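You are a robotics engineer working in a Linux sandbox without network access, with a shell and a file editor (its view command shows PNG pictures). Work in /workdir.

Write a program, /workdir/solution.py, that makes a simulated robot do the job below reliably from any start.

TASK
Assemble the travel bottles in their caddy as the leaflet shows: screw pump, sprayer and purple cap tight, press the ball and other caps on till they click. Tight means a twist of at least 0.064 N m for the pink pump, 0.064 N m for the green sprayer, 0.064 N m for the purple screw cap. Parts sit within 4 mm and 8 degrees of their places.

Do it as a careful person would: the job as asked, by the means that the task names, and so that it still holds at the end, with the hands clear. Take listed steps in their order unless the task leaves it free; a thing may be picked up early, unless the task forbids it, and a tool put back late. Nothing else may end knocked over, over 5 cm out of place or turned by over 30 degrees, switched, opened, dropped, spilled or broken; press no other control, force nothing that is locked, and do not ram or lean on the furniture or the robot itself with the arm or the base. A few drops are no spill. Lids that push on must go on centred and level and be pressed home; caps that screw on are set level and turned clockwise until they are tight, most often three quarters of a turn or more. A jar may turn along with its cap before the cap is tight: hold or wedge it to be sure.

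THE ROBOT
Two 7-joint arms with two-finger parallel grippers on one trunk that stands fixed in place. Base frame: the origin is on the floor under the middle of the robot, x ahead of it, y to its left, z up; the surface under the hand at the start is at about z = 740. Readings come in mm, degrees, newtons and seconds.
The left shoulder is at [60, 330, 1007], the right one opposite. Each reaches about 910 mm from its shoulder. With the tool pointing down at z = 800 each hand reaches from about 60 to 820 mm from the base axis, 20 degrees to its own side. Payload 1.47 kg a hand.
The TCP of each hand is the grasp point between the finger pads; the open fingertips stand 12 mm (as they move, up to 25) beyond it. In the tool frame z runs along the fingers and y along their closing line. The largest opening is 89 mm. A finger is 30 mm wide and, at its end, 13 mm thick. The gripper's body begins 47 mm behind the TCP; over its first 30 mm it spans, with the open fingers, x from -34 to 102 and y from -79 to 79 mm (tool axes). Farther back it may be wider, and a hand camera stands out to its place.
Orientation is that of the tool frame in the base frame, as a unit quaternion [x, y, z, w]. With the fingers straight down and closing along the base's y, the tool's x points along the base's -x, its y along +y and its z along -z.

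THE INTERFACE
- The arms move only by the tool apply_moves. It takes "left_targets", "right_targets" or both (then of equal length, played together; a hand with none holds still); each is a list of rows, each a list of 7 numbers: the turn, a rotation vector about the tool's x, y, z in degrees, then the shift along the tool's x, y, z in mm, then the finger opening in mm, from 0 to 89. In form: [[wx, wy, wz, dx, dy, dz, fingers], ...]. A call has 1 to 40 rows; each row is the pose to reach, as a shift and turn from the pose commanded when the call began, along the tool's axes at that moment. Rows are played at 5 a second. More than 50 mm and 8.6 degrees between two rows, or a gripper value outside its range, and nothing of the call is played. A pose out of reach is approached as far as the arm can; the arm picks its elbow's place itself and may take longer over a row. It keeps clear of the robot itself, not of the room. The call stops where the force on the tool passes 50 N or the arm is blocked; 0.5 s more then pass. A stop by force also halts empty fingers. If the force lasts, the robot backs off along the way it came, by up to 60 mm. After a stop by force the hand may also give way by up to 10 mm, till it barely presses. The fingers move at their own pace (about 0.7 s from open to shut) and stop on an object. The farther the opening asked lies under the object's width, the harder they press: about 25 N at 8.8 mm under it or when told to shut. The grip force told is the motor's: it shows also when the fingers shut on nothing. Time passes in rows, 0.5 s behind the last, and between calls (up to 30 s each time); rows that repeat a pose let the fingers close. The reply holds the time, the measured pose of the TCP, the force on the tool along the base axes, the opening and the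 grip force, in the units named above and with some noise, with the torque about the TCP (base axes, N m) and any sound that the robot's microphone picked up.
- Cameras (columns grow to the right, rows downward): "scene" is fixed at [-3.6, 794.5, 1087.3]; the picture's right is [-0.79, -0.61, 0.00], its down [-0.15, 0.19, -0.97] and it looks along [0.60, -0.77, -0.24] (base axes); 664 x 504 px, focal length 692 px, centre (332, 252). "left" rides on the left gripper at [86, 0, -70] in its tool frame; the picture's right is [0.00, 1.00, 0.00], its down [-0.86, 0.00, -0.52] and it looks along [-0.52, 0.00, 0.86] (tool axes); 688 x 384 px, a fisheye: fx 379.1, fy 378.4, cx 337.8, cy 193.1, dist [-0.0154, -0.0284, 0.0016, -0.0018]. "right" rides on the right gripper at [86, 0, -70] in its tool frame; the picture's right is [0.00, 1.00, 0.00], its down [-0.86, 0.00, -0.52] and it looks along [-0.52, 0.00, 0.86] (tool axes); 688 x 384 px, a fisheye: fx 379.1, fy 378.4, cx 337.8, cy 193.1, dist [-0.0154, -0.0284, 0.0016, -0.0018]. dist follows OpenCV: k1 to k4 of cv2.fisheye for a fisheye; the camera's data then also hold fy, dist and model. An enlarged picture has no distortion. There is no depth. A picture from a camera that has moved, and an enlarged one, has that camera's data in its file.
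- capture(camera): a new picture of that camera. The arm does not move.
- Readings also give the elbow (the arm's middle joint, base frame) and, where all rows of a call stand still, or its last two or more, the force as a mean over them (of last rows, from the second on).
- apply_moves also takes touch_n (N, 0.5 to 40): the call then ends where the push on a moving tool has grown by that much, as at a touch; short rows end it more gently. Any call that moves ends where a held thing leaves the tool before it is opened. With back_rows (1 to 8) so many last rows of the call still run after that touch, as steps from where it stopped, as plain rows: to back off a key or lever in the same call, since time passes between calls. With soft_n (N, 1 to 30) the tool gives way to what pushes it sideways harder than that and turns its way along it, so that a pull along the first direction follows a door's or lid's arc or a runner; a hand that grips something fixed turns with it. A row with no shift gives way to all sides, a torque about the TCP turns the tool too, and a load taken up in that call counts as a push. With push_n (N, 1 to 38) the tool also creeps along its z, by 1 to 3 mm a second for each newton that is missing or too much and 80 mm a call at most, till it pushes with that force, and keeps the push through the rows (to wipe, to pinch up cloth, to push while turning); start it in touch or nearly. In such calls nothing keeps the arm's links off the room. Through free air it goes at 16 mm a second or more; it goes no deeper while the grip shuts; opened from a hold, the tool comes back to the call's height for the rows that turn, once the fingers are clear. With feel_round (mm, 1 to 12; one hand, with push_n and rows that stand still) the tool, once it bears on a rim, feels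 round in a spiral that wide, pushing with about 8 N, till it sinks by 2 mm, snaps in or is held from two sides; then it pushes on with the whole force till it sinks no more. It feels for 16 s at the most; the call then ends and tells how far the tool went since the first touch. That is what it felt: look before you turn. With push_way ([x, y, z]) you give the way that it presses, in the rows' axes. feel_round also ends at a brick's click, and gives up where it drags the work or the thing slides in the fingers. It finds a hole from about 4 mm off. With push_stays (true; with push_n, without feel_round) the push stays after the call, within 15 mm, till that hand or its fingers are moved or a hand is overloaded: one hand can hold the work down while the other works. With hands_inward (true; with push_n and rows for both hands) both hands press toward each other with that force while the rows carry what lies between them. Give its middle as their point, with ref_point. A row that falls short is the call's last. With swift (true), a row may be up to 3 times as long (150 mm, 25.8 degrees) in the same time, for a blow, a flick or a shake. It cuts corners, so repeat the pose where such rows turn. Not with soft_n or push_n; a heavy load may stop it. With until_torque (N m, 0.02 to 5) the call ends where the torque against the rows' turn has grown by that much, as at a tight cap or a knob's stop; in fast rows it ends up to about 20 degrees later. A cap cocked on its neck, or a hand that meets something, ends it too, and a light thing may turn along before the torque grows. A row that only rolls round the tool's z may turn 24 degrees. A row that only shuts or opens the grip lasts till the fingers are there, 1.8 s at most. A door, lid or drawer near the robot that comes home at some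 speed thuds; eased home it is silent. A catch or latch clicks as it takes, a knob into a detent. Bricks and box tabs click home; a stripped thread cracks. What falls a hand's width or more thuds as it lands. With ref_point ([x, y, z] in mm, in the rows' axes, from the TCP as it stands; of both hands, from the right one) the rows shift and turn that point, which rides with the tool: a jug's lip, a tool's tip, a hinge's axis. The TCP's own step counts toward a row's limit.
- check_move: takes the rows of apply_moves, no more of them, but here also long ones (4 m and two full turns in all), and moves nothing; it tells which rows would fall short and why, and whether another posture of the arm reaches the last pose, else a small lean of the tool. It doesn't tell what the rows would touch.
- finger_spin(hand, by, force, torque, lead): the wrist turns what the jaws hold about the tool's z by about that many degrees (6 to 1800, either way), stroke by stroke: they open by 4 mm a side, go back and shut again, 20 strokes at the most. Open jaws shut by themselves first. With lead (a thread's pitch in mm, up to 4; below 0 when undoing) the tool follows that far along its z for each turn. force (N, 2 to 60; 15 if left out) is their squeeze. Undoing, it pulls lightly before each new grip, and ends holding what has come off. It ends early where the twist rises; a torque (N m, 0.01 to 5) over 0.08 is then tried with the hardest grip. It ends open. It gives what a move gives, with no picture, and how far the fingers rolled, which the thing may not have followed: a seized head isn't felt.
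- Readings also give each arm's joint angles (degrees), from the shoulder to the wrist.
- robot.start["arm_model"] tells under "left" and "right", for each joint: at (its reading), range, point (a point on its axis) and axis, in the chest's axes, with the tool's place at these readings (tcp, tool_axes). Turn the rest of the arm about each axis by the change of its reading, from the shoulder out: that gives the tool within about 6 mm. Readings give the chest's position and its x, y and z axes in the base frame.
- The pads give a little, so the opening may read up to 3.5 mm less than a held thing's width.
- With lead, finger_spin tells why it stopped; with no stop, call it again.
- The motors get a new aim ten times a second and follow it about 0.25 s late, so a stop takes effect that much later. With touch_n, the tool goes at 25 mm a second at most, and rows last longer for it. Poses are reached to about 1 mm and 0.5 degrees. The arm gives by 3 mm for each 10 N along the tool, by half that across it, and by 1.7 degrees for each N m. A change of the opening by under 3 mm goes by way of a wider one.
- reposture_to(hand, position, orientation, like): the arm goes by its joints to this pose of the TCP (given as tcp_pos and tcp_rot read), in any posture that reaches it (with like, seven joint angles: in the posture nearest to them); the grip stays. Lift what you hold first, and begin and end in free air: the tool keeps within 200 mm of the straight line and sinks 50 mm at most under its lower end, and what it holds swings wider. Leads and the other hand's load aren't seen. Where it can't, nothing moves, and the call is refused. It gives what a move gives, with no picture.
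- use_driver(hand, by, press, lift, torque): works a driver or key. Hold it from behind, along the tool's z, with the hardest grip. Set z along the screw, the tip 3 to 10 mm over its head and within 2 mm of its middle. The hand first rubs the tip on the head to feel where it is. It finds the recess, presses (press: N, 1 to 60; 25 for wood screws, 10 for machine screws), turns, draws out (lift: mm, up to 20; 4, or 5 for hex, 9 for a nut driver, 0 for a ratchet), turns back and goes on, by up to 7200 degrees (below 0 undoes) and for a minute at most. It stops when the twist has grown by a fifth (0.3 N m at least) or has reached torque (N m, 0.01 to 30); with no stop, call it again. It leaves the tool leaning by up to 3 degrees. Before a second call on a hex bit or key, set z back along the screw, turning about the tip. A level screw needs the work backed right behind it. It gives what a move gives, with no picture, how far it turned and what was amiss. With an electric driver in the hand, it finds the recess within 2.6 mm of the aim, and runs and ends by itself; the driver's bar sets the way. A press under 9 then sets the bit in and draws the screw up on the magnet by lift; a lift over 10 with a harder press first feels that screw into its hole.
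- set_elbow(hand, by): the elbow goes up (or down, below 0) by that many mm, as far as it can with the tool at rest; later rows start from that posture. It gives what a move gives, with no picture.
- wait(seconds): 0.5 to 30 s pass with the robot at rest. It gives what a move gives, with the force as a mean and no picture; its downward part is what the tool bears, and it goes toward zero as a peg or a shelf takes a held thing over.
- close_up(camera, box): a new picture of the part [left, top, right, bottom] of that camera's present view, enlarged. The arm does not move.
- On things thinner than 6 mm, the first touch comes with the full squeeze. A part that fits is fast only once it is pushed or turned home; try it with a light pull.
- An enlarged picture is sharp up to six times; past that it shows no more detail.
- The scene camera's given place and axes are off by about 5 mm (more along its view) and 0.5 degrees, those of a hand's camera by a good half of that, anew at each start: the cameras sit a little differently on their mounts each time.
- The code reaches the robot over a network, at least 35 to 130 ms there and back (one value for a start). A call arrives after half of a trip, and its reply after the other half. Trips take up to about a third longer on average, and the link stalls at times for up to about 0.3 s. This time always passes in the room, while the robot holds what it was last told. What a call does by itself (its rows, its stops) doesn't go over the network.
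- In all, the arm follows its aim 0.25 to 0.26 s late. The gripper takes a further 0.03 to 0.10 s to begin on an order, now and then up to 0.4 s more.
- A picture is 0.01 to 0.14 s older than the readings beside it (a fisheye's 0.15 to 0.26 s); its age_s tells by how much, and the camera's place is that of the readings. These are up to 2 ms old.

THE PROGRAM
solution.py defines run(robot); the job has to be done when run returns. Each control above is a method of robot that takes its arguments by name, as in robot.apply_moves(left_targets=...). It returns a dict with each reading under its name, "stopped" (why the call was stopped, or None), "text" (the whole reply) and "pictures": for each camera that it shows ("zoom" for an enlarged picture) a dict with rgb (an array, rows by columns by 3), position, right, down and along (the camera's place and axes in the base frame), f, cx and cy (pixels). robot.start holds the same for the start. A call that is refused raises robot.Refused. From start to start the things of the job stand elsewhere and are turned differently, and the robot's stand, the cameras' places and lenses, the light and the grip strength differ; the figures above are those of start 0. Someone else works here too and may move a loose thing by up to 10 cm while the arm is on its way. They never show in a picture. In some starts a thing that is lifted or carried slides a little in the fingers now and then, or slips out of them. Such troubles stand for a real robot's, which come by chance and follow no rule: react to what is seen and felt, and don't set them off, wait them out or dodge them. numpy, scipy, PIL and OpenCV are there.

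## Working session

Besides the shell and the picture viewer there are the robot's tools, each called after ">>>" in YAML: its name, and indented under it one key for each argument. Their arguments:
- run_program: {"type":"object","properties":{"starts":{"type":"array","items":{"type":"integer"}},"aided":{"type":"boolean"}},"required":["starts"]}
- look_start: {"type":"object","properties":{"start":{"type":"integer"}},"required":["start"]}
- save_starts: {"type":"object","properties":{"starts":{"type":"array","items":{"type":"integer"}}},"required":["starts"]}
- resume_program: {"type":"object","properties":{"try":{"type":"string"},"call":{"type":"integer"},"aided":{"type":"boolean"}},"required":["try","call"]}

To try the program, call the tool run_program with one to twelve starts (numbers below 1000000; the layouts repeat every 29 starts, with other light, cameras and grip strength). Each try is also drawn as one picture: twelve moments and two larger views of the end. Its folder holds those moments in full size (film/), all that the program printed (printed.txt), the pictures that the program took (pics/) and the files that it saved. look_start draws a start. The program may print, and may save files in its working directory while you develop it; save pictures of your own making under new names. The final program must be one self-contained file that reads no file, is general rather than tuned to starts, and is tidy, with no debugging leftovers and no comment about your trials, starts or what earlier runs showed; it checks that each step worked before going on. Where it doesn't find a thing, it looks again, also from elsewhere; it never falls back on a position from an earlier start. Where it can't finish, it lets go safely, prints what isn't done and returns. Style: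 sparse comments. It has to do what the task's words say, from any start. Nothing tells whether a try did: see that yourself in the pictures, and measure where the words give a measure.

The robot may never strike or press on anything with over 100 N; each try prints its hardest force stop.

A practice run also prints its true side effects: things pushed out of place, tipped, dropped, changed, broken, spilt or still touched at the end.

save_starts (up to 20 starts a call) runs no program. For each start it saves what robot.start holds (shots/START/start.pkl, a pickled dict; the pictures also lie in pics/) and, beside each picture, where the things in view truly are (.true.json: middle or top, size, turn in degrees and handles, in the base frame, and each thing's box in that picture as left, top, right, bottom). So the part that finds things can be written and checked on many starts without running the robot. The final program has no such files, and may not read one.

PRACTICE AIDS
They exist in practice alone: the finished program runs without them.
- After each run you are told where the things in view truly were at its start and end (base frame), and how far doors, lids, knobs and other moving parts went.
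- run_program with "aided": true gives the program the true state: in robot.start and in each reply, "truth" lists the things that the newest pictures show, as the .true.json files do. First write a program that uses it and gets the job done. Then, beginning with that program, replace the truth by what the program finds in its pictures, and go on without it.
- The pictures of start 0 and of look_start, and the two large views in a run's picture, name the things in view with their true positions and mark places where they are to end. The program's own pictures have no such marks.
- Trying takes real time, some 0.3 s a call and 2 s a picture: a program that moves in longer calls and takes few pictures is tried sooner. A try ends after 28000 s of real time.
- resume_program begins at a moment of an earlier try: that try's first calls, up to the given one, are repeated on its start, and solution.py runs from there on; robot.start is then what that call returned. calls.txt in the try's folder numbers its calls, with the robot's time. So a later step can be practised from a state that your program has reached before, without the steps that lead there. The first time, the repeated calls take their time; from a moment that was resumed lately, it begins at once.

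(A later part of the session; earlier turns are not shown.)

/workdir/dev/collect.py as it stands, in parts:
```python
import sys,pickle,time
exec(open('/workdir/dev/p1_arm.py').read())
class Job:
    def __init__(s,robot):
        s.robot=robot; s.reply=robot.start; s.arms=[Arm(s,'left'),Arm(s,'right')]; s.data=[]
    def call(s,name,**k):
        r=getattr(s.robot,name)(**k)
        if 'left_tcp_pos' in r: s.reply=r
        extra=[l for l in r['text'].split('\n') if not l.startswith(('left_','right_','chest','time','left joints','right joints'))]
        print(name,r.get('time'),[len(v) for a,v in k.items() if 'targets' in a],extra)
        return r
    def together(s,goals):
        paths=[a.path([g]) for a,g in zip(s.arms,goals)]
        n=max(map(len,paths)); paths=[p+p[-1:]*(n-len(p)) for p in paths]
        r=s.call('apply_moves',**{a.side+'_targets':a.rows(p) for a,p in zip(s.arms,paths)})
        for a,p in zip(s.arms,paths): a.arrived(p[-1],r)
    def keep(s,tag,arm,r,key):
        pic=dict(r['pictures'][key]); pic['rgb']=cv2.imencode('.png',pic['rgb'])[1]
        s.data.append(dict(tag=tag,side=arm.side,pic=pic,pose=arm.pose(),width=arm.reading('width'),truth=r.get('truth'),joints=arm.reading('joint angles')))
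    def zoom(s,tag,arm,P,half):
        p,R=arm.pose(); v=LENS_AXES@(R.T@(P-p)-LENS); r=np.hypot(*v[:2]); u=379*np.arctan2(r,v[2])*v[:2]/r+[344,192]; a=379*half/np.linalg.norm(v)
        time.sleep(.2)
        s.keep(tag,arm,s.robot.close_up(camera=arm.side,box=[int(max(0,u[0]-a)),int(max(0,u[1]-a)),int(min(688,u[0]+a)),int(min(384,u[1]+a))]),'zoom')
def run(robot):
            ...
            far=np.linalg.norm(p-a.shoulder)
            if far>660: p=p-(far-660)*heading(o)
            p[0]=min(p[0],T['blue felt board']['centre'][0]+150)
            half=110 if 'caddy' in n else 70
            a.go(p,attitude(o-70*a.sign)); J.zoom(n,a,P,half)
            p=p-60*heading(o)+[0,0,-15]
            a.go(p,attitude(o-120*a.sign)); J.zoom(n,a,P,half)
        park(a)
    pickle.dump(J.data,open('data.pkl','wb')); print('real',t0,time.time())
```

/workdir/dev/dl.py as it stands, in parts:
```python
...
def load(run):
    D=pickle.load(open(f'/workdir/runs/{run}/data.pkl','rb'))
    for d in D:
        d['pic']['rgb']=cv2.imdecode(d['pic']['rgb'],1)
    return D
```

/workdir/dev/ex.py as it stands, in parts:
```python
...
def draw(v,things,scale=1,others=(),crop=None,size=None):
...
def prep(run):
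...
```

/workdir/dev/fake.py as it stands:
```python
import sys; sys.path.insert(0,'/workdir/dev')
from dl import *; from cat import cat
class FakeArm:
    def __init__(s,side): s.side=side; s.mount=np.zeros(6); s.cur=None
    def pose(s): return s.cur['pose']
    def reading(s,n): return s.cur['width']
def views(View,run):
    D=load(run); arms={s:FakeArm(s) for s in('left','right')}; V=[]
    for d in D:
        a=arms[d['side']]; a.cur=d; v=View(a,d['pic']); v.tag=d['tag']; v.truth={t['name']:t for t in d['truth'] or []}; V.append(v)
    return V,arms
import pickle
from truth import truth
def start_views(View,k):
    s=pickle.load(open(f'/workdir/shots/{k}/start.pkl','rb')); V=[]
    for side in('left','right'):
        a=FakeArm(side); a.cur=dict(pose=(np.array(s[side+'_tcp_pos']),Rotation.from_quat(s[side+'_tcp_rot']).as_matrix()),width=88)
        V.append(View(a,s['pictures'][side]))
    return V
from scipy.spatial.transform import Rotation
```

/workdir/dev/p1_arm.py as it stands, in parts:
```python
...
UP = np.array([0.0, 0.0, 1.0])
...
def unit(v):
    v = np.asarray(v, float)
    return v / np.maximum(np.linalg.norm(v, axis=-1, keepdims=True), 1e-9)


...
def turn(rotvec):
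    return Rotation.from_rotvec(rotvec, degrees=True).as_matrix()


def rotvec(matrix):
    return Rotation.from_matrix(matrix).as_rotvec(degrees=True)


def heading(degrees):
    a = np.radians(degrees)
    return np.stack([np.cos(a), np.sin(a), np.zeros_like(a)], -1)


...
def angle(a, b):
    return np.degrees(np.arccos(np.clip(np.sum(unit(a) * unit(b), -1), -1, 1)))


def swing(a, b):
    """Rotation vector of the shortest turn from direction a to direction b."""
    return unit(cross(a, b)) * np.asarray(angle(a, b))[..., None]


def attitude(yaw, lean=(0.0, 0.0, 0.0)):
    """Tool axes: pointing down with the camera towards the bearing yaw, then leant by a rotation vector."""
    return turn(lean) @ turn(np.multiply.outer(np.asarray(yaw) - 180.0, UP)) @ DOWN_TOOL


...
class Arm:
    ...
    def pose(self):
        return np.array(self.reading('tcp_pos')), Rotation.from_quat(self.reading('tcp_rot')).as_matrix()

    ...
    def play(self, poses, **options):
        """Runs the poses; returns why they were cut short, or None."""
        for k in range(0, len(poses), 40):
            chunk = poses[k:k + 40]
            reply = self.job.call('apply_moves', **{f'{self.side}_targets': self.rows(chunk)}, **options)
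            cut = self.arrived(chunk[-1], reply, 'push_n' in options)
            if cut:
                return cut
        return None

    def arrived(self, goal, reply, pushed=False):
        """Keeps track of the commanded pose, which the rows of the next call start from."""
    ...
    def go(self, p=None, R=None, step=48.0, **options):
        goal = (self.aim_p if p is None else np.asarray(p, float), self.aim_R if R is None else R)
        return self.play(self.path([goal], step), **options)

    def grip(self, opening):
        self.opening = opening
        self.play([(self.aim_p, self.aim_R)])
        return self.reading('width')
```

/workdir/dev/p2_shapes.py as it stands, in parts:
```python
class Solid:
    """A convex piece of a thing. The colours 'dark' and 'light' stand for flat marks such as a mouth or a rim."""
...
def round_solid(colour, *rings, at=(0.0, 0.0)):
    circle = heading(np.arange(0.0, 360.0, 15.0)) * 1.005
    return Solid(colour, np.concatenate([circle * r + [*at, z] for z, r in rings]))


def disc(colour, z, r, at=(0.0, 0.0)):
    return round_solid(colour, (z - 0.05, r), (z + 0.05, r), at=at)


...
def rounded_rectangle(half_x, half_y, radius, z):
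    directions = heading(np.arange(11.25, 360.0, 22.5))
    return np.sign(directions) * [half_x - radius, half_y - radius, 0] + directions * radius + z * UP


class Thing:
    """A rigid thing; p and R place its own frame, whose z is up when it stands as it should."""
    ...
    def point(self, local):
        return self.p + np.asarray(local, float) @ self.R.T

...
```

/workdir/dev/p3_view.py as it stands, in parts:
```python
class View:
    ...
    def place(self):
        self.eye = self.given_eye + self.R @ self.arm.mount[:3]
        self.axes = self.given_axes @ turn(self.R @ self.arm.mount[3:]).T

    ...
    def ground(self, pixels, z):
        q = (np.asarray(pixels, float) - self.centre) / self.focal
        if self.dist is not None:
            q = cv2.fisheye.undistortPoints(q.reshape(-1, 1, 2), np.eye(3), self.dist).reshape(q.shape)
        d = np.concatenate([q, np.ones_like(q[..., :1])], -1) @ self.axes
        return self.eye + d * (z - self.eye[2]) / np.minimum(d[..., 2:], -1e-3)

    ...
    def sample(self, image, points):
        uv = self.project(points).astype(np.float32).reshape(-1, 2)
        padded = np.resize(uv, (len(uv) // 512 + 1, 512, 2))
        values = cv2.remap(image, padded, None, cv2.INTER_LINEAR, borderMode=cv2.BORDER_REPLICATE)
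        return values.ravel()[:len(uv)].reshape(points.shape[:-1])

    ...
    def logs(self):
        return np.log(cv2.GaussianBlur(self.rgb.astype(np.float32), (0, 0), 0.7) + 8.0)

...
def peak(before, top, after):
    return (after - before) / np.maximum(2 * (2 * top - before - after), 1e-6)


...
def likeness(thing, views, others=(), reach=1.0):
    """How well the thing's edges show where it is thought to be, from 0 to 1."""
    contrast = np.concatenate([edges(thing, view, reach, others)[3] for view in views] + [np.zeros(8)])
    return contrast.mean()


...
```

```bash
cd /workdir && cat > solution.py <<'E'
import sys,pickle,time
exec(open('/workdir/dev/p1_arm.py').read())
src=open('/workdir/dev/collect.py').read(); exec(src[src.index('class Job'):src.index('def run')].replace("        print(name","        if 0: print(name"))
def run(robot):
    J=Job(robot); L,Rr=J.arms; T={t['name']:t for t in robot.start['truth']}
    Rr.go([300,-420,1050],attitude(-20))
    P=np.array([540.,170,850]); R=attitude(-90)
    def shot(tag,d=0.3):
        time.sleep(d); r=robot.close_up(camera='left',box=[244,40,444,240]); J.keep(tag,L,r,'zoom'); J.data[-1]['aim']=L.aim_p.copy(); J.data[-1]['keys']=list(r)
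    L.go(P+[0,0,100],R); L.go(P,R); shot('first0',0); shot('first.3'); shot('first2',2)
    for d in ([60,0,0],[-60,0,0],[0,60,0],[0,-60,0],[0,0,60]):
        L.go(P+d); L.go(P); shot(f'from{d}0',0); shot(f'from{d}',.5)
    for k in range(4):
        L.go(P+[(-1)**k*.5,0,0]); shot('tiny')
    for k in range(2):
        L.go(P,attitude(-90+(-1)**k*40)); shot('rolled'); L.go(P,R); shot('back')
    for k in range(2):
        r=J.call('apply_moves',left_targets=[[0,0,0,0,0,0,89]]*3,push_n=3); L.arrived((L.aim_p,L.aim_R),r,True); shot('creep'); print(r['text'][-300:])
        L.go(P); shot('back')
    pickle.dump(J.data,open('data.pkl','wb'))
E
```

```text
(no output)
```

>>> run_program:
  starts: [32]
  aided: true

```text
start 32: the program ran to its end; ended at 43 s after 50 calls; force stops 0; side effects: none; picture: runs/014_start32/film.png
truly, at the start (base frame, mm): white bottle caddy middle [356.0, -64.0, 762.0], turned -101.0 degrees; pink travel bottle middle [667.0, 166.0, 757.0], turned 88.0 degrees; green travel bottle middle [518.0, 315.0, 778.0], turned -157.0 degrees; purple travel bottle middle [662.0, -16.0, 778.0], turned 171.0 degrees; pink pump middle [627.0, -15.0, 765.0], turned 71.0 degrees; pink bottle cap middle [325.0, 97.0, 754.0], turned 67.0 degrees; green sprayer middle [645.0, 101.0, 758.0], turned -11.0 degrees; green bottle cap middle [488.0, -269.0, 761.0], turned 166.0 degrees; white roller ball middle [570.0, -75.0, 769.0], turned -90.0 degrees; purple screw cap middle [331.0, -228.0, 755.0], turned -168.0 degrees; wooden pump rack middle [570.0, -150.0, 780.0], turned -90.0 degrees; blue felt board middle [485.0, 10.0, 744.0], turned -90.0 degrees
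truly, at the end (base frame, mm): white bottle caddy middle [356.0, -64.0, 762.0], turned -101.0 degrees; pink travel bottle middle [667.0, 166.0, 757.0], turned 88.0 degrees; green travel bottle middle [518.0, 315.0, 778.0], turned -157.0 degrees; purple travel bottle middle [662.0, -16.0, 778.0], turned 171.0 degrees; pink pump middle [627.0, -15.0, 765.0], turned 71.0 degrees; pink bottle cap middle [325.0, 97.0, 754.0], turned 67.0 degrees; green sprayer middle [645.0, 101.0, 758.0], turned -11.0 degrees; green bottle cap middle [488.0, -269.0, 761.0], turned 166.0 degrees; white roller ball middle [570.0, -75.0, 769.0], turned -90.0 degrees; purple screw cap middle [331.0, -228.0, 755.0], turned -168.0 degrees; blue felt board middle [485.0, 10.0, 744.0], turned -90.0 degrees; travel bottle leaflet middle [824.0, 53.0, 873.0], turned -83.0 degrees; white washing basket middle [575.0, 490.0, 785.0], turned -180.0 degrees; lilac t-shirt middle [597.0, 498.0, 788.0]; wooden pump rack middle [570.0, -150.0, 780.0], turned -90.0 degrees; folded lilac t-shirt middle [519.0, -484.0, 769.0], turned -89.0 degrees
h: 88.8
right_gripper_force: 0.1
right_joint angles: [7.1, -47.9, -17.7, 139.5, -13.1, 87.3, 15.6]
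right_elbow: [-119.0, -368.7, 1242.6]
left joints allow a turn about the tool's z of: [110.0, -280.0]
chest position: [0.1, -0.1, 1007.0]
chest axes: [[1.0, 0.0, 0.0], [0.0, 1.0, 0.0], [0.0, 0.0, 1.0]]
h: 88.8
right_gripper_force: 0.1
right_joint angles: [7.1, -47.9, -17.7, 139.5, -13.1, 87.3, 15.6]
right_elbow: [-119.0, -368.7, 1242.6]
left joints allow a turn about the tool's z of: [110.0, -280.0]
chest position: [0.1, -0.1, 1007.0]
chest axes: [[1.0, 0.0, 0.0], [0.0, 1.0, 0.0], [0.0, 0.0, 1.0]]
```

```bash
cd /workdir && cat > dev/t4.py <<'E'
exec(open('/workdir/dev/ex.py').read())
V,arms=views(View,'014_start32'); D=load('014_start32'); arms['left'].mount=np.array([2.3,-1.5,2.5,-.27,0,-.2])
for v in V: v.place()
c=V[0].ground(np.array([[344.,344]]),748)[0]; s=.2
g=c+np.stack([*np.mgrid[-150:150,-150:150]*s,np.zeros((300,300))],-1)
def o(v):
    l=v.sample(v.logs().mean(-1),g); return cv2.GaussianBlur(l,(0,0),1)-cv2.GaussianBlur(l,(0,0),8)
ref=o(V[2])[40:-40,40:-40]
for v,d in zip(V,D):
    f=cv2.matchTemplate(o(v),ref,cv2.TM_CCOEFF_NORMED); a,b=np.unravel_index(f.argmax(),f.shape)
    try: sh=s*np.array([a-40+peak(*f[a-1:a+2,b]),b-40+peak(*f[a,b-1:b+2])])
    except: sh=None
    Rc=v.given_axes.T@LENS_AXES
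    print(v.tag.ljust(18),'read-P',v.p-[540,170,850],'cam',v.given_eye-Rc@LENS-[540,170,850],'aim',d['aim']-[540,170,850],'rot',rotvec(Rc@attitude(-90).T),'shift',sh,'%.2f'%f.max())
print(D[0]['keys'])
E
python3 dev/t4.py
```

```text
first0             read-P [2.  0.6 2.2] cam [1.31 0.59 1.42] aim [0.4  0.12 0.44] rot [-0.25  0.18 -0.09] shift [ 0.65 -0.18] 0.99
first.3            read-P [2.  0.6 2.2] cam [1.18 0.57 1.5 ] aim [0.4  0.12 0.44] rot [-0.27  0.14 -0.09] shift [-0.03  0.01] 0.99
first2             read-P [2.  0.6 2.2] cam [1.18 0.57 1.5 ] aim [0.4  0.12 0.44] rot [-0.27  0.14 -0.1 ] shift [-0. -0.] 1.00
from[60, 0, 0]0    read-P [ 0.4  0.5 -1. ] cam [ 0.34  0.45 -1.03] aim [ 0.08  0.1  -0.2 ] rot [-0.29  0.03 -0.12] shift [0.35 0.7 ] 0.97
from[60, 0, 0]     read-P [ 0.4  0.5 -1. ] cam [ 0.69  0.67 -1.2 ] aim [ 0.08  0.1  -0.2 ] rot [-0.27  0.12 -0.09] shift [0.31 0.12] 0.97
from[-60, 0, 0]0   read-P [1.3 1.1 0.3] cam [ 0.97  0.83 -0.08] aim [0.26 0.22 0.06] rot [-0.05 -0.2  -0.08] shift [0.62 0.04] 0.98
from[-60, 0, 0]    read-P [1.3 1.1 0.3] cam [ 0.68  0.83 -0.08] aim [0.26 0.22 0.06] rot [-0.05 -0.23 -0.07] shift [ 0.16 -0.23] 0.98
from[0, 60, 0]0    read-P [ 0.   0.7 -0.3] cam [-0.45 -0.27 -0.78] aim [ 0.    0.14 -0.06] rot [ 0.02 -0.22 -0.06] shift [0.58 0.01] 0.97
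from[0, 60, 0]     read-P [ 0.   0.7 -0.3] cam [-0.56 -0.13 -0.94] aim [ 0.    0.14 -0.06] rot [-0.03 -0.23 -0.04] shift [0.13 0.08] 0.97
from[0, -60, 0]0   read-P [-1.5  0.  -0.6] cam [-1.5   0.5  -1.13] aim [-0.3   0.   -0.12] rot [-0.09 -0.25 -0.  ] shift [0.25 0.58] 0.97
from[0, -60, 0]    read-P [-1.5  0.  -0.6] cam [-1.66 -0.15 -0.96] aim [-0.3   0.   -0.12] rot [-0.04 -0.23 -0.04] shift [ 0.18 -0.05] 0.97
from[0, 0, 60]0    read-P [-1.1 -1.2  0.7] cam [-1.42 -1.24 -0.15] aim [-0.22 -0.24  0.14] rot [-0.03 -0.19 -0.03] shift [0.94 0.15] 0.95
from[0, 0, 60]     read-P [-1.1 -1.2  0.7] cam [-1.44 -1.15  0.04] aim [-0.22 -0.24  0.14] rot [-0.04 -0.24 -0.04] shift [ 0.31 -0.08] 0.96
tiny               read-P [-0.3 -1.3  0.7] cam [-0.56 -1.74  0.05] aim [ 0.34 -0.26  0.14] rot [-0.03 -0.24 -0.03] shift [ 0.18 -0.23] 0.97
tiny               read-P [ 0.  -0.3  0.6] cam [ 0.12 -0.45  0.04] aim [-0.4  -0.06  0.12] rot [-0.04 -0.22 -0.03] shift [0.4  0.03] 0.98
tiny               read-P [ 1.1 -0.8  0.4] cam [ 0.74 -1.14 -0.05] aim [ 0.62 -0.16  0.08] rot [-0.03 -0.24 -0.03] shift [ 0.15 -0.13] 0.97
tiny               read-P [-0.1 -0.3 -0.7] cam [-0.15 -0.65 -0.86] aim [-0.42 -0.06 -0.14] rot [-0.04 -0.24 -0.04] shift [ 0.27 -0.06] 0.97
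rolled             read-P [ 0.4  0.3 -0.5] cam [ 0.63  0.   -1.06] aim [ 0.08  0.06 -0.1 ] rot [-0.39  0.16 40.07] shift [ 0.5  -0.07] 0.95
back               read-P [ 0.1 -0.2 -0.2] cam [ 0.09 -0.18 -0.55] aim [ 0.02 -0.04 -0.04] rot [ 0.1  -0.04 -0.03] shift [0.19 0.04] 0.98
rolled             read-P [1.3 0.3 0. ] cam [ 0.83  0.57 -0.48] aim [0.26 0.06 0.  ] rot [ -0.14   0.18 -39.93] shift [0.07 0.13] 0.95
back               read-P [-1.   0.4 -0.3] cam [ 0.03  0.03 -0.63] aim [-0.2   0.08 -0.06] rot [-0.22  0.17  0.18] shift [0.18 0.1 ] 0.97
creep              read-P [ 0.1  0.  -4.2] cam [-0.18 -0.06 -4.63] aim [ 0.1  0.  -4.2] rot [-0.22  0.21  0.15] shift [ 0.2  -0.01] 0.98
back               read-P [0.  0.  0.5] cam [-0.36  0.04 -0.31] aim [0.  0.  0.1] rot [-0.21  0.2   0.14] shift [-0.    0.02] 0.98
creep              read-P [-0.3  0.1 -4.1] cam [-0.42 -0.16 -4.32] aim [-0.3  0.1 -4.1] rot [-0.21  0.18  0.13] shift [ 0.23 -0.14] 0.97
back               read-P [-0.3  0.2 -0.1] cam [-0.52  0.02 -1.13] aim [-0.06  0.04 -0.02] rot [-0.23  0.18  0.13] shift [ 0.14 -0.12] 0.97
['stopped', 'text', '3.15 times; it has an f, cx and cy of its own', 'truth', 'pictures']
```

```bash
cd /workdir && cat > solution.py <<'E'
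import sys,pickle,time
exec(open('/workdir/dev/p1_arm.py').read())
src=open('/workdir/dev/collect.py').read(); exec(src[src.index('class Job'):src.index('def run')].replace("        print(name","        if 0: print(name"))
def run(robot):
    np.set_printoptions(precision=1,suppress=True,linewidth=200)
    J=Job(robot); L,Rr=J.arms; f=open('log.txt','w')
    Rr.go([300,-420,1050],attitude(-20))
    P=np.array([540.,170,870]); R=attitude(-90); L.go(P+[0,0,100],R); L.go(P,R)
    C=P.copy()
    def mv(d,n=1,hold=0,**k):
        rows=[[0,0,0,*(R.T@np.array(d,float)*min(1,(i+1)/n)),89] for i in range(n+hold)]
        t=J.reply['time']; r=J.call('apply_moves',left_targets=rows,**k); C[:]+=d; a=L.pose()[0]-C; dt=r['time']-t
        J.call('wait',seconds=.5); print(d,n,hold,k,'dt %.1f'%dt,a,L.pose()[0]-C,r['stopped'],file=f)
    for s in (0.05,.5,2,6,20):
        for k in range(6): mv([0,0,s*(-1)**(k+1)])
    for k in range(6): mv([0,0,20*(-1)**(k+1)],4)
    for k in range(6): mv([0,0,20*(-1)**(k+1)],2,touch_n=3)
    for k in range(6): mv([0,0,6*(-1)**(k+1)],1,3)
    for k in range(6): mv([.4*(-1)**k,0,0])
    mv([0,0,30])
    for k in range(3): mv([0,0,0],1,4,push_n=3)
    for k in range(2): mv([0,0,0],1,4,push_n=10)
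    mv([0,0,40])
    for k in range(3): mv([.5,0,-5],2,0,push_n=2)
E
```

```text
(no output)
```

>>> run_program:
  starts: [32]
  aided: true

```text
start 32: the program ran to its end; ended at 147 s after 131 calls; force stops 0; side effects: none; picture: runs/015_start32/film.png
truly, at the start (base frame, mm): white bottle caddy middle [356.0, -64.0, 762.0], turned -101.0 degrees; pink travel bottle middle [667.0, 166.0, 757.0], turned 88.0 degrees; green travel bottle middle [518.0, 315.0, 778.0], turned -157.0 degrees; purple travel bottle middle [662.0, -16.0, 778.0], turned 171.0 degrees; pink pump middle [627.0, -15.0, 765.0], turned 71.0 degrees; pink bottle cap middle [325.0, 97.0, 754.0], turned 67.0 degrees; green sprayer middle [645.0, 101.0, 758.0], turned -11.0 degrees; green bottle cap middle [488.0, -269.0, 761.0], turned 166.0 degrees; white roller ball middle [570.0, -75.0, 769.0], turned -90.0 degrees; purple screw cap middle [331.0, -228.0, 755.0], turned -168.0 degrees; wooden pump rack middle [570.0, -150.0, 780.0], turned -90.0 degrees; blue felt board middle [485.0, 10.0, 744.0], turned -90.0 degrees
truly, at the end (base frame, mm): white bottle caddy middle [356.0, -64.0, 762.0], turned -101.0 degrees; pink travel bottle middle [667.0, 166.0, 757.0], turned 88.0 degrees; green travel bottle middle [518.0, 315.0, 778.0], turned -157.0 degrees; purple travel bottle middle [662.0, -16.0, 778.0], turned 171.0 degrees; pink pump middle [627.0, -15.0, 765.0], turned 71.0 degrees; pink bottle cap middle [325.0, 97.0, 754.0], turned 67.0 degrees; green sprayer middle [645.0, 101.0, 758.0], turned -11.0 degrees; green bottle cap middle [488.0, -269.0, 761.0], turned 166.0 degrees; white roller ball middle [570.0, -75.0, 769.0], turned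 -90.0 degrees; purple screw cap middle [331.0, -228.0, 755.0], turned -168.0 degrees; blue felt board middle [485.0, 10.0, 744.0], turned -90.0 degrees; travel bottle leaflet middle [824.0, 53.0, 873.0], turned -83.0 degrees; white washing basket middle [575.0, 490.0, 785.0], turned -180.0 degrees; lilac t-shirt middle [597.0, 498.0, 788.0]; wooden pump rack middle [570.0, -150.0, 780.0], turned -90.0 degrees; folded lilac t-shirt middle [519.0, -484.0, 769.0], turned -89.0 degrees
```

```bash
cd /workdir && cat runs/015_start32/log.txt
```

```text
[0, 0, -0.05] 1 0 {} dt 0.8 [ 0.8 -0.7  1.4] [ 0.9 -0.5  1.5] None
[0, 0, 0.05] 1 0 {} dt 0.8 [ 0.3 -0.3  0.9] [ 0.4 -0.3  0.9] None
[0, 0, -0.05] 1 0 {} dt 0.8 [ 0.4 -0.3  0.9] [ 0.4 -0.3  1. ] None
[0, 0, 0.05] 1 0 {} dt 0.8 [ 0.4 -0.3  0.9] [ 0.4 -0.3  0.9] None
[0, 0, -0.05] 1 0 {} dt 0.8 [-0.1  0.1 -0.2] [-0.1  0.1 -0.1] None
[0, 0, 0.05] 1 0 {} dt 0.8 [-0.1  0.1 -0.1] [-0.1  0.1 -0.1] None
[0, 0, -0.5] 1 0 {} dt 0.8 [-0.1  0.1  0.4] [-0.1  0.1  0.4] None
[0, 0, 0.5] 1 0 {} dt 0.8 [ 0.6 -0.3 -0.2] [ 0.6 -0.3 -0.1] None
[0, 0, -0.5] 1 0 {} dt 0.8 [ 0.6 -0.3  0.4] [ 0.6 -0.3  0.4] None
[0, 0, 0.5] 1 0 {} dt 0.9 [ 0.1 -1.2 -0.1] [ 0.1 -1.1  0. ] None
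[0, 0, -0.5] 1 0 {} dt 0.8 [ 0.1 -1.1  0.5] [ 0.1 -1.1  0.5] None
[0, 0, 0.5] 1 0 {} dt 0.9 [ 0.1 -1.1 -0.1] [ 0.1 -1.1  0. ] None
[0, 0, -2] 1 0 {} dt 1.0 [ 0.3 -1.4  0.1] [ 0.4 -1.4  0.4] None
[0, 0, 2] 1 0 {} dt 0.8 [ 0.5 -1.3 -0.5] [ 0.5 -1.3 -0.7] None
[0, 0, -2] 1 0 {} dt 0.9 [-0.2 -0.8 -0.8] [ 0.1 -1.  -0.2] None
[0, 0, 2] 1 0 {} dt 0.8 [ 0.1 -0.8  0.2] [ 0.  -0.7  0.1] None
[0, 0, -2] 1 0 {} dt 0.9 [-0.3 -0.8 -0.4] [-0.2 -0.8 -0.2] None
[0, 0, 2] 1 0 {} dt 0.8 [ 0. -1.  0.] [ 0.  -1.  -0.2] None
[0, 0, -6] 1 0 {} dt 0.8 [-0.2 -0.7 -0.3] [-0.4 -0.7 -0.1] None
[0, 0, 6] 1 0 {} dt 0.8 [-0.9 -0.4 -0.8] [-0.9 -0.4 -1. ] None
[0, 0, -6] 1 0 {} dt 0.8 [-1.1 -0.5 -1.1] [-0.9 -0.6 -0.9] None
[0, 0, 6] 1 0 {} dt 0.8 [-1.3 -0.2 -0.7] [-1.2 -0.3 -0.9] None
[0, 0, -6] 1 0 {} dt 0.8 [ 0.   0.6 -0.5] [-0.1  0.6 -0.3] None
[0, 0, 6] 1 0 {} dt 0.8 [-0.5  0.9 -0.8] [-0.4  0.8 -0.6] None
[0, 0, -20] 1 0 {} dt 0.8 [ 0.5  1.8 -1.2] [ 0.3  2.1 -1.1] None
[0, 0, 20] 1 0 {} dt 0.9 [-0.1  1.9  0.8] [0.2 1.7 1.1] None
[0, 0, -20] 1 0 {} dt 0.8 [ 0.4 -0.1  0.7] [0.  0.  0.4] None
[0, 0, 20] 1 0 {} dt 0.9 [-0.1  0.1 -1.5] [ 0.1 -0.1 -1.6] None
[0, 0, -20] 1 0 {} dt 0.8 [ 0.6 -0.1  0.2] [0.3 0.  0. ] None
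[0, 0, 20] 1 0 {} dt 0.8 [ 0.  -0.4 -0.5] [ 0.2 -0.5 -0.5] None
[0, 0, -20] 4 0 {} dt 1.4 [ 0.6 -0.4  0.1] [ 0.7 -0.5  0.4] None
[0, 0, 20] 4 0 {} dt 1.5 [-1.4  0.1 -0.5] [-1.3  0.  -0.4] None
[0, 0, -20] 4 0 {} dt 1.4 [-0.7  0.7  0.2] [-0.7  0.6  0.2] None
[0, 0, 20] 4 0 {} dt 1.5 [-0.8  0.  -0.9] [-0.8  0.  -1.2] None
[0, 0, -20] 4 0 {} dt 1.4 [-0.1 -0.4  0.6] [-0.1 -0.3  0.9] None
[0, 0, 20] 4 0 {} dt 1.5 [ 0.3 -0.6  0. ] [ 0.4 -0.6 -0.2] None
[0, 0, -20] 2 0 {'touch_n': 3} dt 1.4 [-0.4 -0.1 -0.7] [-0.3 -0.2 -0.8] None
[0, 0, 20] 2 0 {'touch_n': 3} dt 1.5 [-0.8 -0.2 -1.1] [-0.8 -0.2 -1.4] None
[0, 0, -20] 2 0 {'touch_n': 3} dt 1.4 [-1.5  0.2 -1.4] [-1.4  0.1 -1. ] None
[0, 0, 20] 2 0 {'touch_n': 3} dt 1.4 [-0.4 -0.6 -0.5] [-0.4 -0.6 -0.7] None
[0, 0, -20] 2 0 {'touch_n': 3} dt 1.5 [-1.9  1.4 -0.1] [-1.8  1.3  0.2] None
[0, 0, 20] 2 0 {'touch_n': 3} dt 1.4 [-0.6  0.4 -0.2] [-0.6  0.4 -0.5] None
[0, 0, -6] 1 3 {} dt 1.5 [-1.1 -0.3 -1.3] [-1.  -0.3 -1.2] None
[0, 0, 6] 1 3 {} dt 1.4 [-1.3 -0.4 -1.7] [-1.3 -0.4 -1.7] None
[0, 0, -6] 1 3 {} dt 1.5 [-0.6 -0.5 -1.5] [-0.6 -0.6 -1.5] None
[0, 0, 6] 1 3 {} dt 1.4 [-0.2 -0.9 -1.2] [-0.2 -0.8 -1.2] None
[0, 0, -6] 1 3 {} dt 1.5 [ 0.1 -0.7 -1.1] [ 0.1 -0.7 -1.1] None
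[0, 0, 6] 1 3 {} dt 1.4 [-0.2 -0.8 -1.6] [-0.2 -0.8 -1.7] None
[0.4, 0, 0] 1 0 {} dt 0.9 [-0.6 -0.8 -1.6] [-0.6 -0.8 -1.6] None
[-0.4, 0, 0] 1 0 {} dt 0.8 [-0.1 -0.9 -0.3] [-0.1 -0.9 -0.5] None
[0.4, 0, 0] 1 0 {} dt 0.9 [ 0.5 -1.2 -0.4] [ 0.5 -1.1 -0.3] None
[-0.4, 0, 0] 1 0 {} dt 0.8 [ 0.9 -1.2 -0.3] [ 0.9 -1.1 -0.3] None
[0.4, 0, 0] 1 0 {} dt 0.9 [ 0.5 -1.1 -0.3] [ 0.5 -1.2 -0.3] None
[-0.4, 0, 0] 1 0 {} dt 0.8 [ 0.9 -1.2 -0.3] [ 0.9 -1.1 -0.4] None
[0, 0, 30] 1 0 {} dt 1.0 [ 1.6 -1.4 -0.9] [ 1.4 -1.3 -1.4] None
[0, 0, 0] 1 4 {'push_n': 3} dt 1.7 [ 1.4 -1.2 -8.6] [ 1.5 -1.2 -8.3] None
[0, 0, 0] 1 4 {'push_n': 3} dt 1.6 [  1.8  -1.2 -15. ] [  1.9  -1.2 -14.8] None
[0, 0, 0] 1 4 {'push_n': 3} dt 1.7 [  1.9  -1.1 -21.3] [  1.8  -1.1 -21.2] None
[0, 0, 0] 1 4 {'push_n': 10} dt 1.6 [  1.5  -1.5 -42.2] [  1.6  -1.5 -42.1] None
[0, 0, 0] 1 4 {'push_n': 10} dt 1.7 [  1.2  -1.4 -63.5] [  1.3  -1.4 -63.2] None
[0, 0, 40] 1 0 {} dt 0.8 [  2.6  -3.6 -64.5] [  2.9  -3.7 -64.3] None
[0.5, 0, -5] 2 0 {'push_n': 2} dt 1.1 [  3.   -4.2 -66.7] [  3.1  -4.2 -66.3] None
[0.5, 0, -5] 2 0 {'push_n': 2} dt 1.0 [  2.9  -4.2 -67.8] [  2.8  -4.1 -67.7] None
[0.5, 0, -5] 2 0 {'push_n': 2} dt 1.0 [  3.   -3.4 -69.4] [  3.2  -3.4 -69. ] None
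```

```bash
cd /workdir
cat > dev/p4_things.py <<'E'


class Part(Thing):
    """A round part. Its origin is the middle of its lower end (for a pump, of its collar); grip is (low, high, radius)."""

    def __init__(self, name, kind, colour, solids, grip):
        super().__init__(name, solids)
        self.kind, self.colour, self.grip = kind, colour, grip
        self.middle = np.array([0.0, 0.0, (grip[0] + grip[1]) / 2])
        self.size = np.linalg.norm(self.corners - self.middle, axis=1).max()


def make_bottle(colour):
    solids = [round_solid(colour, (0, 16), (1, 17), (59, 17), (62, 14)), round_solid(colour, (62, 8.5), (76, 8.5)),
              disc('dark', 76, 6)]
    return Part(f'{colour} bottle', 'bottle', colour, solids, (2.0, 59.0, 17.0))


def make_pump(name, colour, head):
    solids = [round_solid(colour, (0, 12.5), (17.5, 12.5)), round_solid('white', (-50.5, 1.6), (-8, 1.6)),
              round_solid('white', (-9, 1.6), (-5.5, 3.4), (0, 3.4)), round_solid('white', (17.5, 9.6), (24.5, 9.6)),
              round_solid('white', (head[0], 6.2), (head[1], 6.2))]
    return Part(name, 'pump', colour, solids, (0.0, 17.5, 12.5))


def make_cap(name, colour, height):
    solids = [round_solid(colour, (0, 12.5), (height - 1.5, 12.5), (height, 11.0)), disc('dark', 0, 10.0)]
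    return Part(name, 'cap', colour, solids, (0.0, height - 1.5, 12.5))


def make_ball():
    solids = [round_solid('white', (6, 7.5), (15, 7.5), (18, 6)), round_solid('white', (0, 5.8), (6, 5.8))]
    return Part('roller ball', 'ball', 'white', solids, (6.0, 16.0, 7.5))


def make_caddy():
    solids = [box('white', (-92, 92), (-28, 28), (0, 4))]
    for colour, x in CUPS.items():
        solids += [round_solid('white', (4, 21), (28, 21), at=(x, 0)), box(colour, (x - 13, x + 13), (-28, -24), (4, 16)),
                   disc('light', 28, 21, at=(x, 0)), disc('dark', 28, 18, at=(x, 0))]
    return Thing('caddy', solids, 3.5)


def make_board():
    return Thing('board', [box('felt', (-277.0, 277.0), (-137.0, 137.0), (-0.2, 0.0))], 12.0)


def make_rack():
    return Thing('rack', [box('white', (-95.5, 95.5), (-28, 28), (0, 4)), box('wood', (-44, 88), (-20, 20), (60, 64)),
                          box('wood', (-44, -38), (-20, 20), (4, 60)), box('wood', (82, 88), (-20, 20), (4, 60)),
                          round_solid('wood', (4, 10), (17, 10), at=(-75.5, 0))], 4.0)


def make_leaflet():
    return Thing('leaflet', [Solid('white', [(x, y, z) for y in (-210, 210) for x, z in ((0, 0), (96, 265), (192, 0))])], 12.0)


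def make_basket():
    return Thing('basket', [Solid('white', np.concatenate([rounded_rectangle(150, 120, 25, 0),
                                                           rounded_rectangle(155, 125, 30, 90)])),
                            round_solid('lilac', (80, 95), (120, 80), (148, 40), at=(22, 8))], 12.0)


def make_shirt():
    return Thing('shirt', [box('lilac', (-172, 172), (-138, 138), (0, 35))], 12.0)


def upright(axis):
    """Axes of a round part whose own axis points the given way."""
    return turn(swing(UP, unit(axis) + [1e-6, 0, 0]))


def make_parts():
    return [make_bottle('pink'), make_bottle('green'), make_bottle('purple'),
            make_pump('pink pump', 'pink', (29.5, 39.5)), make_pump('green sprayer', 'green', (24.5, 37.5)), make_ball(),
            make_cap('purple screw cap', 'purple', 31.0), make_cap('green cap', 'green', 26.0),
            make_cap('pink cap', 'pink', 28.0)]
E
sed -i "s/^LAYERS = .*/&\nCUPS = {'pink': -59.5, 'green': 0.0, 'purple': 59.5}/" dev/p1_arm.py
cat >> dev/ex.py <<'E'
TN={'pink bottle':'pink travel bottle','green bottle':'green travel bottle','purple bottle':'purple travel bottle','roller ball':'white roller ball','green cap':'green bottle cap','pink cap':'pink bottle cap','caddy':'white bottle caddy','rack':'wooden pump rack','board':'blue felt board'}
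def mid(t): return t.point((t.corners.min(0)+t.corners.max(0))/2) if t.name!='roller ball' else t.point([0,0,10.5])
def from_truth(part,T,views):
    t=T[TN.get(part.name,part.name)]; m=(part.corners.min(0)+part.corners.max(0))/2; best=None
    for s in((1,-1) if t['tilt']>5 else (1,)):
        a=np.cos(np.radians(t['tilt']))*UP+np.sin(np.radians(t['tilt']))*heading(np.array(t['yaw']+90.*s)); R=upright(a)
        q=part.at(np.array(t['centre'])-R@m,R); sc=fit(q,views)
        if best is None or sc>best[0]: best=sc,q
    return best
E
cat > dev/t5.py <<'E'
exec(open('/workdir/dev/ex.py').read())
ims=[]
for r in (29,32):
    V,S,arms,T,board=prep(f'013_start{r}')
    for part in make_parts():
        n=TN.get(part.name,part.name); Z=[v for v in V if v.tag==n]; t0=time.time()
        sc,q=from_truth(part,T,Z+S)
        print(r,part.name.ljust(17),'%.2f %.2f %.2f'%(sc,likeness(q,Z),likeness(q,S)),mid(q)-T[n]['centre'],'tilt %.1f'%angle(q.axis,UP),T[n]['tilt'],'t %.2f'%(time.time()-t0))
        if r==29 or 'bottle' not in n or 'pink travel' in n:
            q2=q.at(q.p,q.R); fit(q2,Z[1:],(2,1.5,1),1,2); ims.append(draw(Z[1],[q2],crop=(mid(q),50 if part.size>25 else 28),size=480))
cat('/workdir/dev/v.png',ims,4,1)
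E
python3 dev/t5.py
```

```text
29 pink bottle       0.66 0.59 0.67 [-0.4  -0.28 -0.69] tilt 0.7 0 t 0.77
29 green bottle      0.50 0.48 0.50 [-1.07 -0.44  0.13] tilt 87.1 87 t 0.90
29 purple bottle     0.65 0.61 0.66 [-0.02  0.37 -0.58] tilt 0.2 0 t 0.67
29 pink pump         0.63 0.69 0.61 [-1.06 -0.11 -0.19] tilt 94.4 94 t 1.23
29 green sprayer     0.56 0.60 0.54 [0.39 0.51 1.3 ] tilt 90.9 91 t 1.01
29 roller ball       0.44 0.42 0.43 [-1.02  0.2   6.54] tilt 7.4 0 t 0.32
29 purple screw cap  0.66 0.54 0.68 [-0.58 -0.31  0.34] tilt 1.3 0 t 0.33
29 green cap         0.68 0.62 0.68 [-0.86  0.5   0.21] tilt 0.7 0 t 0.31
29 pink cap          0.56 0.57 0.55 [-0.56  0.04  0.4 ] tilt 0.9 0 t 0.28
32 pink bottle       0.61 0.55 0.62 [-0.73  0.29 -0.14] tilt 90.8 90 t 0.95
32 green bottle      0.61 0.55 0.62 [-0.19  1.11 -0.89] tilt 1.1 0 t 0.78
32 purple bottle     0.52 0.47 0.52 [ 1.2  -0.6  -1.35] tilt 1.4 0 t 0.89
32 pink pump         0.15 0.09 0.16 [ 3.1  -1.21  1.72] tilt 113.2 105 t 1.36
32 green sprayer     0.60 0.67 0.57 [-0.86  0.25 -1.01] tilt 106.4 106 t 0.89
32 roller ball       0.44 0.51 0.41 [1.2 0.8 4.5] tilt 8.2 0 t 0.25
32 purple screw cap  0.59 0.50 0.61 [ 0.07 -0.21  0.11] tilt 0.8 0 t 0.28
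32 green cap         0.66 0.60 0.66 [ 0.7  -0.08 -1.67] tilt 1.4 0 t 0.31
32 pink cap          0.56 0.53 0.55 [-0.62  0.9  -0.5 ] tilt 0.5 0 t 0.25
```

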